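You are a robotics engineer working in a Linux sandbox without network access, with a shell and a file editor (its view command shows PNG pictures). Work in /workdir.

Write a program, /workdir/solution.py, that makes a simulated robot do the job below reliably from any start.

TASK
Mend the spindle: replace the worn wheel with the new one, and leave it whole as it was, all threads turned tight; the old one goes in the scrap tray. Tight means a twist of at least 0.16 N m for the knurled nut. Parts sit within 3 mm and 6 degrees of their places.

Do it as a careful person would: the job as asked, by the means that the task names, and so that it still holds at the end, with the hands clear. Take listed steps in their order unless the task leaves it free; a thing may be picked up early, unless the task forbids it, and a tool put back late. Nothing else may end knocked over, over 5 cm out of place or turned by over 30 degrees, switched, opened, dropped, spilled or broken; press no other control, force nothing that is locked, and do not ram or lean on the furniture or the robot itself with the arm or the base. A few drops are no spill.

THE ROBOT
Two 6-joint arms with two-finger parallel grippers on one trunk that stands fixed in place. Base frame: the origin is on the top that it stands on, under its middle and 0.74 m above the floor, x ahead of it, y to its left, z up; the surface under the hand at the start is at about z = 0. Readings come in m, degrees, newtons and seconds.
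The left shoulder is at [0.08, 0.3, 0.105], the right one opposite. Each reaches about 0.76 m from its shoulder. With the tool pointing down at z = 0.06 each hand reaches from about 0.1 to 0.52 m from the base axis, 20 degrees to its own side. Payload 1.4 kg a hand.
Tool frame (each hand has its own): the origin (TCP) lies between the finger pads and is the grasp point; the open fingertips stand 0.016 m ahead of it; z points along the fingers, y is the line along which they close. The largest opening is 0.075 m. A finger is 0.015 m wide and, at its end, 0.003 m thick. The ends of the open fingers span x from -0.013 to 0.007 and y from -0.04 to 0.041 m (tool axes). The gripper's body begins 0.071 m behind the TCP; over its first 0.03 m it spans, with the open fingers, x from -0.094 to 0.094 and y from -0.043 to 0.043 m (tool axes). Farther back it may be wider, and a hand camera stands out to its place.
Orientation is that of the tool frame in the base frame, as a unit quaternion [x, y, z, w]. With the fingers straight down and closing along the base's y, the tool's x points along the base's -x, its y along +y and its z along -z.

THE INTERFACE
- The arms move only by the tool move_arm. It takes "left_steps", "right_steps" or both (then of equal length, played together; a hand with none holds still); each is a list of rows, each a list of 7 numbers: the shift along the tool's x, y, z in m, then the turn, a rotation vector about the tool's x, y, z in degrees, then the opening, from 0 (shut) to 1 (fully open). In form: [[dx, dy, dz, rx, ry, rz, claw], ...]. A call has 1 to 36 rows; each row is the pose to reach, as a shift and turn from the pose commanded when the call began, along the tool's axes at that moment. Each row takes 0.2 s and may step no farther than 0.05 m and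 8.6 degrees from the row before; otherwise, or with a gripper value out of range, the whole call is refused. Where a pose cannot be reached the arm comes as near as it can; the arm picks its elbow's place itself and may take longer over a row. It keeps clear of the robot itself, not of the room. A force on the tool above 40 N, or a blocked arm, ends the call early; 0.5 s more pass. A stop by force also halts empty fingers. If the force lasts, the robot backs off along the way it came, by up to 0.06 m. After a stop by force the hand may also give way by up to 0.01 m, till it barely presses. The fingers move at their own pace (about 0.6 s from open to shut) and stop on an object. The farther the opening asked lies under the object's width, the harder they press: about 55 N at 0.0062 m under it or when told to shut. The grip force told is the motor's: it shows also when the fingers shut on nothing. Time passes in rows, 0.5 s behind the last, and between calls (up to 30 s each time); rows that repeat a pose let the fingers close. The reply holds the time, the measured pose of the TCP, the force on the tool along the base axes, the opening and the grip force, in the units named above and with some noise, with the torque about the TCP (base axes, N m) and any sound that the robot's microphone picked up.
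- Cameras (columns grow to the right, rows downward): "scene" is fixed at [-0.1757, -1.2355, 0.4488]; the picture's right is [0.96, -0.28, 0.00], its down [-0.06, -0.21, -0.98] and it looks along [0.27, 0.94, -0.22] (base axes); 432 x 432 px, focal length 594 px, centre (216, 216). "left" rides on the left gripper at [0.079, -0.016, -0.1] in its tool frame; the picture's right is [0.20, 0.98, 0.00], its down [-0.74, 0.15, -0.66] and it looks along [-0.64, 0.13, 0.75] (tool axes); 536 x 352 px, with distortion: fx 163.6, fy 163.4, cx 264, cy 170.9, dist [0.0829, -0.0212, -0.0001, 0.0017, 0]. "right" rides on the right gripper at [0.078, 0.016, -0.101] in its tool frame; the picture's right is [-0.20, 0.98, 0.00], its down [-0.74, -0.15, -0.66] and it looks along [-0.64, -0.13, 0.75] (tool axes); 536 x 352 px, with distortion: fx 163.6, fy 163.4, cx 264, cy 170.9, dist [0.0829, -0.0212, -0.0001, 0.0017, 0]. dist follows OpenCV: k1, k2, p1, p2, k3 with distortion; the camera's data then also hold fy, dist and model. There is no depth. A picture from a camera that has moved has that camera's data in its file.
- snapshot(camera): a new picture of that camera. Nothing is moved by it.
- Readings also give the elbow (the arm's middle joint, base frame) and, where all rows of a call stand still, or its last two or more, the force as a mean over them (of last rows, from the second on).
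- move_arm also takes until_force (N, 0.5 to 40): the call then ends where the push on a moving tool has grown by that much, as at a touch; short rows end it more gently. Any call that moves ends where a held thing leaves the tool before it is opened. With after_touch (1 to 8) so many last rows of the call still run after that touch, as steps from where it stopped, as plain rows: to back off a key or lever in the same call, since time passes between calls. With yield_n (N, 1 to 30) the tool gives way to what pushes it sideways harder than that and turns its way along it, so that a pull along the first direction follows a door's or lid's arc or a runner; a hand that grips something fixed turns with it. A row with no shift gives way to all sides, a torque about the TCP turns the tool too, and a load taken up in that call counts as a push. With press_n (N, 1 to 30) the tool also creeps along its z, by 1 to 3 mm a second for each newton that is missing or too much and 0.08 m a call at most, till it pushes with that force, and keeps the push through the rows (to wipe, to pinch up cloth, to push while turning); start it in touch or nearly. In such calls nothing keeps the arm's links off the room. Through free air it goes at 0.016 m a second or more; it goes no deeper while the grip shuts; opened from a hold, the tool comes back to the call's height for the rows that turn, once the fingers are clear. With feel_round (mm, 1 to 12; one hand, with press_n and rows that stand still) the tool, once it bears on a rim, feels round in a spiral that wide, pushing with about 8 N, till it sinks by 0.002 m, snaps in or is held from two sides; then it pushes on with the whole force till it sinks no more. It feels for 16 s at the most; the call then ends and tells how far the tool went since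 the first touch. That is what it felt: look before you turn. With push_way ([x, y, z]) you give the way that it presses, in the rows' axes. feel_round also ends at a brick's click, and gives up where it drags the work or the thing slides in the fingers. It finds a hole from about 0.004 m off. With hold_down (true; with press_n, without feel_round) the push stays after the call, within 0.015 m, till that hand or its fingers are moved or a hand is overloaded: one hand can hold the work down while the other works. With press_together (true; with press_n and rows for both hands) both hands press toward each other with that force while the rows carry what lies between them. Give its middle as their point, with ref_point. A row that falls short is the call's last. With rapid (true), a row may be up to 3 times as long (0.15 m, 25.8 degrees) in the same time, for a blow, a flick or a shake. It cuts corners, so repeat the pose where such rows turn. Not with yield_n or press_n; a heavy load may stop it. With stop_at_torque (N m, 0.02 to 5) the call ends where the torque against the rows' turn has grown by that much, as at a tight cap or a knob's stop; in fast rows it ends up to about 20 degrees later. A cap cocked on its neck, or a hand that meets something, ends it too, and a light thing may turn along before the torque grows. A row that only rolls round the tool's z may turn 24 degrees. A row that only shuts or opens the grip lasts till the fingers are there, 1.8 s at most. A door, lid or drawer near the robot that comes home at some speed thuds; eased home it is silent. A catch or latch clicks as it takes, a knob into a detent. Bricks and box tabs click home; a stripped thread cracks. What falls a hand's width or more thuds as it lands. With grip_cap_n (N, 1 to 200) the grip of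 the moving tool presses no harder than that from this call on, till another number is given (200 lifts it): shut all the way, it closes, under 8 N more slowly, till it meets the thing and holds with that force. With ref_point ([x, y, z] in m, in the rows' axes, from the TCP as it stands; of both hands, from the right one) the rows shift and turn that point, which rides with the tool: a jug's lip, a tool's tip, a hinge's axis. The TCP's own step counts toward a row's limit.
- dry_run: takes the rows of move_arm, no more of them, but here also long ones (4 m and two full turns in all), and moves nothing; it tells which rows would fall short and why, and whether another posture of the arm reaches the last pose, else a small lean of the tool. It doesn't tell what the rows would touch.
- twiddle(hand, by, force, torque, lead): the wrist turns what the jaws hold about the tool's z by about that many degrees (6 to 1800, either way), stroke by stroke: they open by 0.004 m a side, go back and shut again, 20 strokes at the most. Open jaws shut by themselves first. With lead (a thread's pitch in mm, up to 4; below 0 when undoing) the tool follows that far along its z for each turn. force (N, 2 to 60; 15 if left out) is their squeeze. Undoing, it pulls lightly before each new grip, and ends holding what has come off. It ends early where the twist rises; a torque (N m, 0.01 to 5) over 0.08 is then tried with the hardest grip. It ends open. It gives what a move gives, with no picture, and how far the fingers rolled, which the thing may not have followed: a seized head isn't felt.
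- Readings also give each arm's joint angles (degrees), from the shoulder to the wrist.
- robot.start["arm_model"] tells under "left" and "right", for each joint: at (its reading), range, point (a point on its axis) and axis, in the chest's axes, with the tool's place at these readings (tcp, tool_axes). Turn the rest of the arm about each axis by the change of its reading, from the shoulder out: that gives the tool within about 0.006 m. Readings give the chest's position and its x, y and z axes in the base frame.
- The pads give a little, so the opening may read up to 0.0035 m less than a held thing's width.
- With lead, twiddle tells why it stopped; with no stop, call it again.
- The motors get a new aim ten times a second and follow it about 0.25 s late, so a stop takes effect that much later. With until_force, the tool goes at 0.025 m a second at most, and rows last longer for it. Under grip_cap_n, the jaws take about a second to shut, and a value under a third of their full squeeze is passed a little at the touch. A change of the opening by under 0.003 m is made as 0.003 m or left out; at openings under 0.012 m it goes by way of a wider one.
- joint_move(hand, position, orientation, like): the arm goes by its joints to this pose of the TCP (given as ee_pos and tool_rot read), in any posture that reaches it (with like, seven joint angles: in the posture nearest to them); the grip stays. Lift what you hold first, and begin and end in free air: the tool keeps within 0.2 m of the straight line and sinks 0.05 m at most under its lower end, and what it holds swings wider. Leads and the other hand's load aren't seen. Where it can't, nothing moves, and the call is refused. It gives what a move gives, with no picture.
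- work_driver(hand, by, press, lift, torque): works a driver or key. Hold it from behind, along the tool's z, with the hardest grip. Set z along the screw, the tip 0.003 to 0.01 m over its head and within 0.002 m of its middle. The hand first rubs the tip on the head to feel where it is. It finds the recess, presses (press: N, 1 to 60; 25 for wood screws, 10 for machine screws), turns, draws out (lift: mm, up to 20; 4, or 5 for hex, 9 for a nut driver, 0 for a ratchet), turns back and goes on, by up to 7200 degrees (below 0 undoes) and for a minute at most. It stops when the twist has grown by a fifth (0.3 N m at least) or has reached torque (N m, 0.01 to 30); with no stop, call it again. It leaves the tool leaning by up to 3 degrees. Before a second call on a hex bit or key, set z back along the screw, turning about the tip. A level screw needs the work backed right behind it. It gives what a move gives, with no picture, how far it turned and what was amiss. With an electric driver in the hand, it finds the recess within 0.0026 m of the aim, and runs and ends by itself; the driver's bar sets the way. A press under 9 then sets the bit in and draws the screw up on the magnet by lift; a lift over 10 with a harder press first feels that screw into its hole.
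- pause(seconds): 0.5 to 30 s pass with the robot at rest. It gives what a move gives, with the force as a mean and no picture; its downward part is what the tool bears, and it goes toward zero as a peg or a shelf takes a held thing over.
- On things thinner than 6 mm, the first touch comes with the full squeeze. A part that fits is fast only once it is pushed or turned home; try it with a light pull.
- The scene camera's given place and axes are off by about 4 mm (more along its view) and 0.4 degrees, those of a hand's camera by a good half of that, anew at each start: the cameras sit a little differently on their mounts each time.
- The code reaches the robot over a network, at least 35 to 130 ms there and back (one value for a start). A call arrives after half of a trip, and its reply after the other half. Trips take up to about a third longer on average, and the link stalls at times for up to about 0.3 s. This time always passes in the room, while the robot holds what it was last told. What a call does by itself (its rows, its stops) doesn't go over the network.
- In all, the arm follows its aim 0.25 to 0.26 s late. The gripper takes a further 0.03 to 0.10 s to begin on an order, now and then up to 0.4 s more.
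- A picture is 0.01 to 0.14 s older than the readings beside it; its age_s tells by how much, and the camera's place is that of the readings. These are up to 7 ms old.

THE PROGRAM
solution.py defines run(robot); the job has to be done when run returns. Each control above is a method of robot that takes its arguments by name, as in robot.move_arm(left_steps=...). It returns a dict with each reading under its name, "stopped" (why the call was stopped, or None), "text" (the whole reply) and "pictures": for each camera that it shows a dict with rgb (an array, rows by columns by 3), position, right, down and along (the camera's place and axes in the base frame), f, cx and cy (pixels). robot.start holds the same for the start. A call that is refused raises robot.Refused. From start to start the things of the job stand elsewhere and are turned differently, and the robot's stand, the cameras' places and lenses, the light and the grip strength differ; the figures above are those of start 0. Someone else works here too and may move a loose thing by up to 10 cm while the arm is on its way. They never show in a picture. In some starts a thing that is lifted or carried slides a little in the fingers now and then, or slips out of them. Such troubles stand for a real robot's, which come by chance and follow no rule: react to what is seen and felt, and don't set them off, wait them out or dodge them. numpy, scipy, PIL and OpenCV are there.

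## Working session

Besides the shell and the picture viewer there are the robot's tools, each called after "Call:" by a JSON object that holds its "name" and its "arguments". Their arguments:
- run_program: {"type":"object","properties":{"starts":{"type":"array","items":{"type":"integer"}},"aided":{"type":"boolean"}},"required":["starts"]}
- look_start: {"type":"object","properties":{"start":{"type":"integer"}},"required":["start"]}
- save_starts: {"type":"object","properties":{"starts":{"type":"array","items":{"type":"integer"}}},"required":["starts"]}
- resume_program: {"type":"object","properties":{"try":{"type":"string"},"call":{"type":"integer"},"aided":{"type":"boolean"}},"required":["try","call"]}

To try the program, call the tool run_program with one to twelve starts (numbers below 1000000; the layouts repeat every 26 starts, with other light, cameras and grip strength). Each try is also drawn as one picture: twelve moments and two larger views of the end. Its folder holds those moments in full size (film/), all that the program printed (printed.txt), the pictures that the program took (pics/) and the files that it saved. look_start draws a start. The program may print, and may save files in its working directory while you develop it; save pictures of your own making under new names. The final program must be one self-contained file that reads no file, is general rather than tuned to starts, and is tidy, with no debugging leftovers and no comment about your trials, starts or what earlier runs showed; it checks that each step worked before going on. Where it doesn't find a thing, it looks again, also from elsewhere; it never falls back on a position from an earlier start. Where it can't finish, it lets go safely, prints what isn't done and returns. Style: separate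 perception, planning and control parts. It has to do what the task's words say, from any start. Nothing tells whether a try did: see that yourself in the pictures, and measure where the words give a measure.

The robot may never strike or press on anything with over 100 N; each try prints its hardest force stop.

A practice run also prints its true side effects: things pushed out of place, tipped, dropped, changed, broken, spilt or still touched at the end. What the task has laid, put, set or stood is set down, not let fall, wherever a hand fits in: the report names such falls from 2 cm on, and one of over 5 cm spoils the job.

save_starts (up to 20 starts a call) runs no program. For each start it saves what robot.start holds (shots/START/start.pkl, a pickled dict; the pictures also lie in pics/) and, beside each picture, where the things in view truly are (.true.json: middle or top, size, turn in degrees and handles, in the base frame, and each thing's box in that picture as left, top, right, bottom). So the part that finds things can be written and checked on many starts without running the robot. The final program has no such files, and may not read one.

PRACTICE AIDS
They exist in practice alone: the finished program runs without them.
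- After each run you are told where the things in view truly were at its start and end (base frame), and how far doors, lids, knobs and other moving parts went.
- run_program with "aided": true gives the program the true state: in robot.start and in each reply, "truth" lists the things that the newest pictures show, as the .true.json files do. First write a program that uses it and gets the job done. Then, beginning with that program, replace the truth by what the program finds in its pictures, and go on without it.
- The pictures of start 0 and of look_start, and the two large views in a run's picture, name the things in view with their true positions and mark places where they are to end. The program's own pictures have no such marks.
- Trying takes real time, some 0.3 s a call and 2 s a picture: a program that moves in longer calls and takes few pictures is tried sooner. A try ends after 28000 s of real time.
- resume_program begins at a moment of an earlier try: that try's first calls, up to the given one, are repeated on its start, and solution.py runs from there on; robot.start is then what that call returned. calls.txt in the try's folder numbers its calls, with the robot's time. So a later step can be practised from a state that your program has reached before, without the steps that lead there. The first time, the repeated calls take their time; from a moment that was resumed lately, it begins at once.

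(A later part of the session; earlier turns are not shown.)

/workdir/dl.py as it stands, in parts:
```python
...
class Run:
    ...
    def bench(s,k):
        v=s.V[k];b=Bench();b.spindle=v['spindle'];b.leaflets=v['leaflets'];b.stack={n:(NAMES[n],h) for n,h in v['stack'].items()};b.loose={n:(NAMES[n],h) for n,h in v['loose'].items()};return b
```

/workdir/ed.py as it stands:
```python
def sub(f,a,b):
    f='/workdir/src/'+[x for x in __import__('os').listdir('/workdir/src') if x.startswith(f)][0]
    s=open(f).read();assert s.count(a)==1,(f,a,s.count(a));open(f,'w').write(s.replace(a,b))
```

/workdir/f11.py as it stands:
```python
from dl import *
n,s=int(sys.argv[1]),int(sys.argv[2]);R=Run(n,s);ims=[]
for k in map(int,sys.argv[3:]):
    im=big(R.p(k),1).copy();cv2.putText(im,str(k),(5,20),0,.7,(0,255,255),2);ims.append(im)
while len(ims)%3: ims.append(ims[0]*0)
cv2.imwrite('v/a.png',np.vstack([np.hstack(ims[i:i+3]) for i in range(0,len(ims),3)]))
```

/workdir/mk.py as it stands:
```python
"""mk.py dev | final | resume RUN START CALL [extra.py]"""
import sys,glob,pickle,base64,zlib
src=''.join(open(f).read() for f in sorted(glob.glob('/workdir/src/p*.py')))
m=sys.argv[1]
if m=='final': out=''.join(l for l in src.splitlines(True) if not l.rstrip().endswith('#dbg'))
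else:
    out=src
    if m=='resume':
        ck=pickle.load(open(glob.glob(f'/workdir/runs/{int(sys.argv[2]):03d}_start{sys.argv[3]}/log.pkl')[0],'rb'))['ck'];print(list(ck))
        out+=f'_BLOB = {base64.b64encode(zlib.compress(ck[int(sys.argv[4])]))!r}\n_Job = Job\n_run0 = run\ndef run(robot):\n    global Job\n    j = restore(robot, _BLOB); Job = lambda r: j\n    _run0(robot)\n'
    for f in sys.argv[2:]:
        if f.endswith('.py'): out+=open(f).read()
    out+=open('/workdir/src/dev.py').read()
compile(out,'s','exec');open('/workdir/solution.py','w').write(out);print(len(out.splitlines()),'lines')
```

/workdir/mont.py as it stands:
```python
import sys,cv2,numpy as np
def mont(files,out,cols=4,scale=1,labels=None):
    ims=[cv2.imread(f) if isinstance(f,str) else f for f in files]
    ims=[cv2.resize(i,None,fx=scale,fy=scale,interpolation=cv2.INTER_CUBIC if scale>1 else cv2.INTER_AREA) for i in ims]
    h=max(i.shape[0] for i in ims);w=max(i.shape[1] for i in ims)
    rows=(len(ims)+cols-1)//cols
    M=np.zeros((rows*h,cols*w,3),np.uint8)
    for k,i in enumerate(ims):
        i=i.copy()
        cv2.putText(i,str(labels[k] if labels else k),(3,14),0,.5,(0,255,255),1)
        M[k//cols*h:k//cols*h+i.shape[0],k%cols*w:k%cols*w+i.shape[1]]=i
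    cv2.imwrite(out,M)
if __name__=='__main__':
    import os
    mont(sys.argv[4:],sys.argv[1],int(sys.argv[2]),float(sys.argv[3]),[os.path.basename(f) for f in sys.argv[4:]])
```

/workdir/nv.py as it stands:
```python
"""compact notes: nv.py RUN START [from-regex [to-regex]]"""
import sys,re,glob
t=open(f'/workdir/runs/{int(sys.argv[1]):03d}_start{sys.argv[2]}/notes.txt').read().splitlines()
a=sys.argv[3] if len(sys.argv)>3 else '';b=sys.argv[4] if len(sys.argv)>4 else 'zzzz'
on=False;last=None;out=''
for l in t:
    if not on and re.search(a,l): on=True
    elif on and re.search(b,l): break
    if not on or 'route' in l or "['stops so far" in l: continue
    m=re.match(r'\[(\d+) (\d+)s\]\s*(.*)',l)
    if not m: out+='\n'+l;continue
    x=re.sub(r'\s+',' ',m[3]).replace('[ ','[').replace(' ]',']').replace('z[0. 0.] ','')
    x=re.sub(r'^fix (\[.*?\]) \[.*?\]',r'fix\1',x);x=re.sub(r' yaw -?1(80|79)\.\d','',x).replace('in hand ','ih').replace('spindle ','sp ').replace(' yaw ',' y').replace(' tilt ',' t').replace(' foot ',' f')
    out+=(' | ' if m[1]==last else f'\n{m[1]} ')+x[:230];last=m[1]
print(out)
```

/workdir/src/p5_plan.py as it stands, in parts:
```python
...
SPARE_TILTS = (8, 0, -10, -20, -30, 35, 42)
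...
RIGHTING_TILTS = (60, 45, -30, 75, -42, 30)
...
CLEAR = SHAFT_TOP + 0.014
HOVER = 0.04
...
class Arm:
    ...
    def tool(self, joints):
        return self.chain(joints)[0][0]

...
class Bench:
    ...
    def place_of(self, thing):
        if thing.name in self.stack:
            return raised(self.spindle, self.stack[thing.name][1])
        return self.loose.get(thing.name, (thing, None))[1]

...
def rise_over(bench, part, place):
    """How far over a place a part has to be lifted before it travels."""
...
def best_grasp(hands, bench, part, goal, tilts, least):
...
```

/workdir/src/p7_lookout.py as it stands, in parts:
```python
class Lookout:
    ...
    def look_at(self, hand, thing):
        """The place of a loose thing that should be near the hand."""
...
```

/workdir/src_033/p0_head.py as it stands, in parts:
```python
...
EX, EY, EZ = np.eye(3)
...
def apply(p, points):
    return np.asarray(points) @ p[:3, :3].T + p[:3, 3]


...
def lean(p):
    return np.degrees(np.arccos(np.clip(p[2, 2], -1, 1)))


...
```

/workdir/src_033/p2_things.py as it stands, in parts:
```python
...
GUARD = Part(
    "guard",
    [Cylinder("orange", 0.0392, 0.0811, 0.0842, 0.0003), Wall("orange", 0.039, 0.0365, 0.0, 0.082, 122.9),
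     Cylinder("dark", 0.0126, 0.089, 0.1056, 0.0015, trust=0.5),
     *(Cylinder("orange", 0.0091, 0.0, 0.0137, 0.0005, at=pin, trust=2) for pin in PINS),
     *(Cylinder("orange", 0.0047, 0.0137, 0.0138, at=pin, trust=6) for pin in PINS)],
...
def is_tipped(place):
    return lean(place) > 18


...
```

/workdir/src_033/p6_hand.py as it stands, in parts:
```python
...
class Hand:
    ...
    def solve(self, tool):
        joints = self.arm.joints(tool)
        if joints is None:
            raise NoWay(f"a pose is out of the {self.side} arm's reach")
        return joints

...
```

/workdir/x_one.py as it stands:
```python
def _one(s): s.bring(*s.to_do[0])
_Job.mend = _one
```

View /workdir/runs/035_start100/film.png

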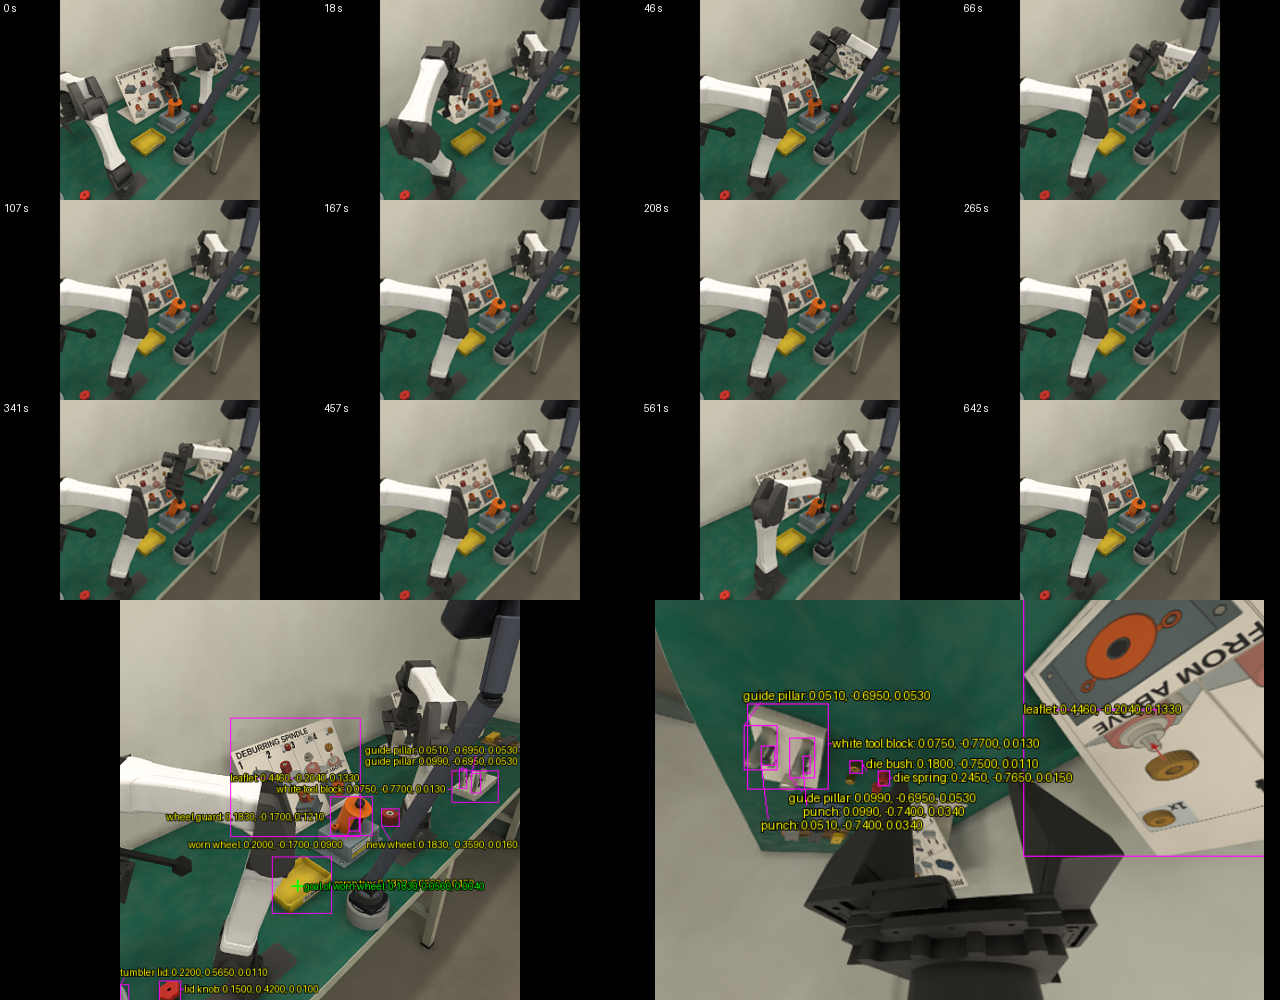

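```bash
cd /workdir && python3 f11.py 35 100 38 41 45 54 58 67; cat dl.py; grep -E "look at|route" runs/035_start100/notes.txt | cut -c1-150 | sed -n 10,60p; python3 nv.py 35 103 | grep -i "guard" | cut -c1-250;  python3 nv.py 35 106 | grep -i "guard" | cut -c1-250
```

```text
"""offline helpers for new-format logs"""
import numpy as np, cv2, pickle, glob, time, sys
from mont import mont
from dv import big, dots, start, truth
np.set_printoptions(precision=4, suppress=True, linewidth=200)
for f in sorted(glob.glob('/workdir/src/p*.py')): exec(open(f).read())
def log(n, s): return pickle.load(open(f'/workdir/runs/{n:03d}_start{s}/log.pkl','rb'))
def frames(L):
    st={};out={}
    for e in L['log']:
        st.update({k:v for k,v in e['r'].items() if k not in('pictures','truth')})
        for c,p in e['r'].get('pictures',{}).items(): out[e['n'],c]=dict(p=p,c=c,w=st.get(c+'_width'),st=dict(st),truth={t['name']:t for t in e['r'].get('truth',[])})
    return out
def deser(ss):
    out=[]
    for n,d in ss:
        o=globals()[n].__new__(globals()[n]);o.__dict__.update(d);out.append(o)
    return out
def overlay(p,items,s=3):
    im=big(p,s);P=Picture(p)
    for solids,seen,screens in items:
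        E=outline(P,solids,seen,screens) if isinstance(solids,list) else solids
        if not len(E.points): continue
        sc=EdgeScan(P,E,seen,np.zeros(3),7);o,b=sc.nearest_edges(.8);ok=(b>.3)&(abs(o)<.8);c=E.colours!=''
        dots(im,sc.pixels[ok&c],s,(0,255,0));dots(im,sc.pixels[~ok&c],s,(0,0,255));dots(im,sc.pixels[~c],s,(255,255,0),0)
    return im
def fmt(T): return f"{(T[:3,3]*1e3).round(1)} z{np.degrees(T[:2,2]).round(1)} yaw {heading(T[:3,0]):.1f}"
def crop(im,uv,s,half):
    x,y=int(uv[0]*s),int(uv[1]*s);pad=cv2.copyMakeBorder(im,half,half,half,half,0)
    x=min(max(x,0),im.shape[1]);y=min(max(y,0),im.shape[0])
    return pad[y:y+2*half,x:x+2*half]
VERB=[0]
def note(*a):
    if VERB[0]: print(*a)
def tru(n): return ''
def turn_onto(a, b):
    axis = np.cross(a, b)
    return unit(axis) * np.degrees(np.arctan2(np.linalg.norm(axis), a @ b))
NAMES={t.name:t for t in (*STACK,NEW_WHEEL,TRAY)}
class Run:
    def __init__(s,n,st):
        s.L=log(n,st);s.F=frames(s.L);s.V={v['id'][0]:v for v in s.L['views']}
    def p(s,k): return s.F[s.V[k]['id']]['p']
    def truth(s,k): return s.F[s.V[k]['id']]['truth']
    def view(s,k):
        v=s.V[k];return hand_view(Picture(s.p(k)),v['camera']@inverse(v['mount']),v['mount'],v['width'])
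    def bench(s,k):
        v=s.V[k];b=Bench();b.spindle=v['spindle'];b.leaflets=v['leaflets'];b.stack={n:(NAMES[n],h) for n,h in v['stack'].items()};b.loose={n:(NAMES[n],h) for n,h in v['loose'].items()};return b
[19 34s]   route right 2 0.025 [0.107 0.105] [ 75. -23.  96.  86.   0.   0.]
[21 36s]   route right 2 0.025 [0.105 0.104] [ 55. -24.  84.  84.   0.  -0.]
[24 38s]   route right 2 0.025 [0.104 0.074] [ 46. -29.  97.  82.  -3.   5.]
[24 38s]   route right 4 0.025 [0.014 0.038] [-75. -15. 116.  49.  -2.   4.]
[24 38s]   route left 2 0.025 [0.114 0.113] [ 45. -19.  96.  83.   0.   0.]
[26 56s]   route right 2 0.025 [0.104 0.025] [ 46. -35. 111.  73.  -3.   5.]
[39 68s]   route right 2 0.025 [0.078 0.052] [ 45. -24. 106.  85.   0.   0.]
[41 70s]   route left 2 0.025 [0.113 0.012] [-92.   8.  96.  10.  46.  -1.]
[41 70s]   route left 4 0.025 [0.017 0.038] [-25. -15. 132.   5.  21. -13.]
[41 70s]   route right 3 0.025 [0.009 0.11 ] [-45. -19.  95.  83.   0.   0.]
[43 92s]   route left 2 0.025 [0.113 0.025] [-92.   8.  96.  10.  46.  -1.]
[45 99s]   look at guard [ 191.4 -174.5   80.1] z[-20.    1.2] yaw 0.5 [(0.82, 51)] 
[47 99s]   route left 2 0.025 [0.026 0.113] [ 45. -19.  96.  83.   0.   0.]
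[48 106s]   route right 2 0.025 [0.109 0.053] [ 44. -24. 106.  85.   0.   0.]
[50 110s]   route right 2 0.025 [0.053 0.047] [ 24. -24. 106.  85.   0.   0.]
[52 127s]   route right 2 0.025 [0.047 0.047] [ 64. -24. 106.  85.   0.  -0.]
[54 144s]   route left 2 0.025 [0.113 0.026] [-92.   8.  96.   9.  46.  -1.]
[54 144s]   route left 4 0.025 [0.016 0.038] [-25. -15. 132.   5.  22. -13.]
[54 144s]   route right 3 0.025 [0.005 0.11 ] [-45. -19.  95.  83.   0.   0.]
[56 168s]   route left 2 0.025 [0.113 0.026] [-92.   8.  96.   9.  46.  -1.]
[58 175s]   look at guard [ 194.4 -176.7   79.3] z[-20.    0.7] yaw -0.3 [(0.75, 40)] 
[60 175s]   route left 2 0.025 [0.024 0.113] [ 45. -19.  96.  83.   0.   0.]
[61 183s]   route right 2 0.025 [0.11  0.052] [ 44. -24. 106.  85.   0.   0.]
[63 187s]   route left 2 0.025 [0.114 0.025] [-92.   8.  96.  10.  46.  -1.]
[63 187s]   route left 4 0.025 [0.017 0.038] [-25. -15. 132.   5.  21. -13.]
[63 187s]   route right 3 0.025 [0.01 0.11] [-45. -19.  95.  83.   0.   0.]
[65 209s]   route left 2 0.025 [0.114 0.025] [-92.   8.  96.  10.  46.  -1.]
[67 216s]   look at guard [ 191.7 -174.4   80.3] z[-20.    0.9] yaw 0.8 [(0.83, 53)] 
[69 216s]   route left 2 0.025 [0.027 0.113] [ 45. -19.  96.  83.   0.   0.]
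[70 224s]   route right 2 0.025 [0.11  0.052] [ 44. -24. 106.  85.   0.   0.]
[72 228s]   route left 2 0.025 [0.114 0.025] [-92.   8.  96.  10.  46.  -2.]
[72 228s]   route left 4 0.025 [0.017 0.038] [-25. -15. 132.   5.  20. -12.]
[72 228s]   route right 3 0.025 [0.01 0.11] [-45. -19.  95.  83.   0.   0.]
[74 250s]   route left 2 0.025 [0.113 0.025] [-92.   8.  96.  10.  46.  -2.]
[76 257s]   look at guard [ 191.9 -174.8   80.3] z[-20.    1.1] yaw 1.0 [(0.84, 57)] 
[78 257s]   route left 2 0.025 [0.025 0.113] [ 45. -19.  96.  83.   0.   0.]
[79 265s]   route right 2 0.025 [0.11  0.052] [ 44. -24. 106.  85.   0.   0.]
[81 269s]   route right 2 0.025 [0.053 0.047] [ 24. -24. 106.  85.   0.   0.]
[83 285s]   route right 2 0.025 [0.046 0.047] [ 64. -24. 106.  85.   0.   0.]
[85 299s]   route left 2 0.025 [0.114 0.025] [-92.   8.  97.   9.  46.  -0.]
[85 299s]   route left 4 0.025 [0.016 0.038] [-25. -14. 132.   5.  22. -14.]
[85 299s]   route right 3 0.025 [0.006 0.11 ] [-45. -19.  95.  83.   0.   0.]
[87 322s]   route left 2 0.025 [0.114 0.025] [-92.   8.  97.   9.  46.  -0.]
[89 329s]   look at guard [ 192.5 -175.1   80. ] z[-19.9   0.9] yaw -0.6 [(0.78, 47)] 
[91 329s]   route left 2 0.025 [0.024 0.113] [ 45. -19.  96.  83.   0.   0.]
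[92 337s]   route right 2 0.025 [0.11  0.053] [ 44. -24. 106.  85.   0.  -0.]
[94 341s]   route right 2 0.025 [0.053 0.047] [ 24. -24. 106.  85.   0.   0.]
[96 358s]   route left 2 0.025 [0.113 0.024] [-92.   8.  96.  10.  45.  -1.]
[96 358s]   route left 4 0.025 [0.017 0.038] [-25. -15. 132.   5.  21. -13.]
[96 358s]   route right 2 0.025 [0.017 0.11 ] [-45. -19.  95.  83.   0.   0.]
[98 378s]   route left 2 0.025 [0.113 0.024] [-92.   8.  96.  10.  45.  -1.]
24 find tray [('[329. 308.5 -0.2] y77.8', 0.83, 140, ''), ('[330.6 307.7 -0.] y78.1', 0.82, 102, '')]  | find new wheel [('[101.5 70.5 0.2] y0.0', 0.97, 88, ''), ('[99.8 72.4 0.2] y0.0', 0.95, 37, '')]  | STEP guard table
48 look at guard [219. 497.1 0.2] y110.3 [(0.85, 207)]  | STEP nut table
387 sp 0.92 241 | fix[0.8 0.8 -0.4] | on sp nut 0.85 64 [-0.1 0.2 120.9] z[-0.4 0.3] y0.0  | STEP guard spindle
390 find guard []  | look at guard [214.1 501.2 7.8] y97.1 [(0.07, 13)]  | find guard []  | TROUBLE the guard does not lie as it did | STEP guard spindle
392 find guard [('[155.8 437. 0.3] y-60.5', 0.94, 105, '')]  | find guard [('[155.8 437. 0.3] y-60.5', 0.94, 105, '')] 
395 look at guard [156.6 436.9 0.2] y-55.9 [(0.53, 134)]  | find guard [('[156.5 436.8 0.3] y109.2', 0.84, 231, '')]  | TROUBLE the guard does not lie as it did | STEP guard spindle
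397 find guard [('[155.7 436.3 0.1] y108.1', 0.88, 169, '')] 
400 look at guard [156.1 437. 0.6] y109.3 [(0.8, 220)] 
403 look at guard [156. 436.5 1.] y109.2 [(0.67, 202)] 
425 sp 0.75 111 | fix[-0.2 0.3 0.3] | on sp guard 0.76 223 [0.2 -0.2 62.9] z[-0.3 0.2] y-0.6 
24 find tray [('[190.1 134.8 0.5] y102.4', 0.91, 139, ''), ('[194.7 132.4 0.7] y102.6', 0.91, 107, '')]  | find new wheel [('[170. -240.7 0.6] y-0.0', 1.0, 43, ''), ('[163. -247.2 0.] y0.0', 0.98, 39, '')]  | STEP guard table
46 look at guard [317.4 -418.3 0.1] y-79.9 [(0.85, 217)]  | STEP nut table
383 sp 0.95 256 | fix[-0.3 0. 0.3] | on sp nut 0.56 41 [-0.1 -0.1 120.6] z[-0.3 -0.2] y0.0  | STEP guard spindle
386 find guard [('[329.7 -357.6 -1.] y-86.4', 0.86, 128, '')]  | look at guard [316.2 -419.8 0.1] y-81.2 [(0.01, 2)]  | find guard [('[329.7 -357.6 -1.] y-86.4', 0.86, 128, '')]  | TROUBLE the guard does not lie as it did | STEP guard spindle
388 find guard [('[329.2 -356.4 -0.4] y-78.4', 0.94, 176, '')] 
391 look at guard [331. -356.3 -0.6] y-78.9 [(0.84, 199)] 
394 look at guard [331.3 -355.9 -0.7] y-79.0 [(0.85, 239)] 
421 sp 0.92 117 | fix[0.3 0.1 0.] | on sp guard 0.77 208 [0.1 0.2 63.4] z[-0.2 -0.2] y0.4 
```

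View /workdir/v/a.png

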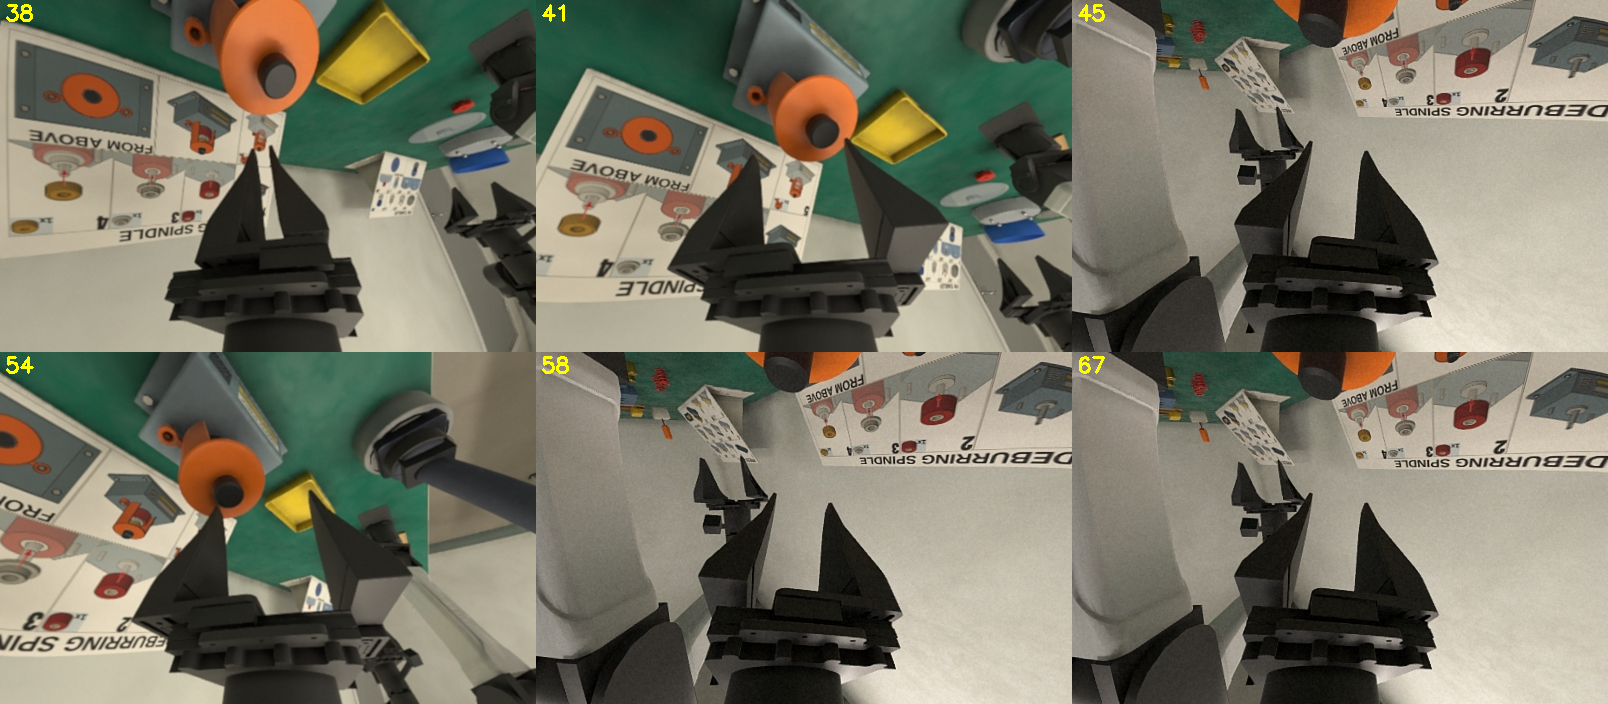

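```bash
cd /workdir && python3 - <<'E'
from ed import sub
sub('p8','''            on_spindle = part.name in self.bench.stack
            rise = max(HOVER, CLEAR + 0.02 - tool[2, 3]) if on_spindle else rise_over(self.bench, part, place)
''','''            rise = max(HOVER, min(CLEAR + 0.02 - tool[2, 3], rise_over(self.bench, part, place)))
''')
sub('p8','''            return apply(self.lookout.look_at(hand, part) - place, part.pad * EZ)
''','''            try:
                return apply(self.lookout.look_at(hand, part) - place, part.pad * EZ)
            except Trouble:
                hand.barred.append(hand.solve(tool))
                raise
''')
sub('p5','''    if is_tipped(bench.place_of(part)):
        return best_grasp(hands, bench, part, "table", RIGHTING_TILTS, least=-9) if part is GUARD else None
''','''    place = bench.place_of(part)
    if is_tipped(place):
        tilts = RIGHTING_TILTS if lean(place) > 45 else part.tilts + SPARE_TILTS
        return best_grasp(hands, bench, part, "table", tilts, least=-9) if part is GUARD else None
''')
E
grep -n "barred" src/p*.py; python3 mk.py resume 35 100 37 x_one.py
```

```text
src/p5_plan.py:289:        if slack > 2.5 and all(np.abs(path[0] - joints).max() > 8 for joints in hand.barred):
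src/p6_hand.py:32:        self.bearings, self.barred = [], []
src/p8_job.py:82:                hand.barred.append(hand.solve(tool))
src/p8_job.py:98:                hand.barred.append(hand.solve(tool))
[24, 37, 45, 58, 67, 76, 89, 100, 109, 118, 127, 138]
2150 lines
```

Call:
{"name": "resume_program", "arguments": {"try": "035_start100", "call": 37, "aided": true}}

```text
start 100: the program ran to its end; ended at 116 s after 25 calls; force stops 0; side effects: none; picture: runs/036_start100/film.png
truly, at the start (base frame, m): new wheel middle [0.183, -0.359, 0.016], turned -45.0 degrees; wheel flange middle [0.2, -0.17, 0.113], turned -90.0 degrees; wheel guard middle [0.2, -0.17, 0.117], turned -90.0 degrees; worn wheel middle [0.2, -0.17, 0.09], turned -90.0 degrees; scrap top [0.183, 0.056, 0.004], turned -91.0 degrees; leaflet middle [0.446, -0.204, 0.133], turned -90.0 degrees; lid knob middle [0.15, 0.42, 0.01], turned -90.0 degrees; scrap tray middle [0.183, 0.056, 0.015], turned -91.0 degrees; tumbler lid middle [0.22, 0.565, 0.011], turned -90.0 degrees
truly, at the end (base frame, m): new wheel middle [0.183, -0.359, 0.016], turned -45.0 degrees; wheel flange middle [0.2, -0.17, 0.113], turned -90.0 degrees; wheel guard middle [0.15, -0.572, 0.053], turned 150.0 degrees; knurled nut middle [0.2, -0.17, 0.127], turned -90.0 degrees; worn wheel middle [0.2, -0.17, 0.09], turned -90.0 degrees; scrap top [0.183, 0.056, 0.004], turned -91.0 degrees; lid knob middle [0.15, 0.42, 0.01], turned -90.0 degrees; tumbler lid middle [0.22, 0.565, 0.011], turned -90.0 degrees; guide pillar middle [0.099, -0.695, 0.053], turned -90.0 degrees; leaflet middle [0.446, -0.204, 0.133], turned -90.0 degrees; guide pillar middle [0.051, -0.695, 0.053], turned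 -90.0 degrees; punch middle [0.099, -0.74, 0.034], turned -90.0 degrees; die bush middle [0.18, -0.75, 0.011], turned -90.0 degrees; die spring middle [0.245, -0.765, 0.015], turned -90.0 degrees; punch middle [0.051, -0.74, 0.034], turned -90.0 degrees; white tool block middle [0.075, -0.77, 0.013], turned -90.0 degrees
The new wheel is on, the nut is tight, the guard is back and the worn wheel lies in the scrap tray.
```

```bash
cd /workdir && python3 mk.py dev; rm -rf runs/00[1-9]_*/pics runs/01*/pics runs/02[0-6]*/pics
```

```text
2141 lines
```

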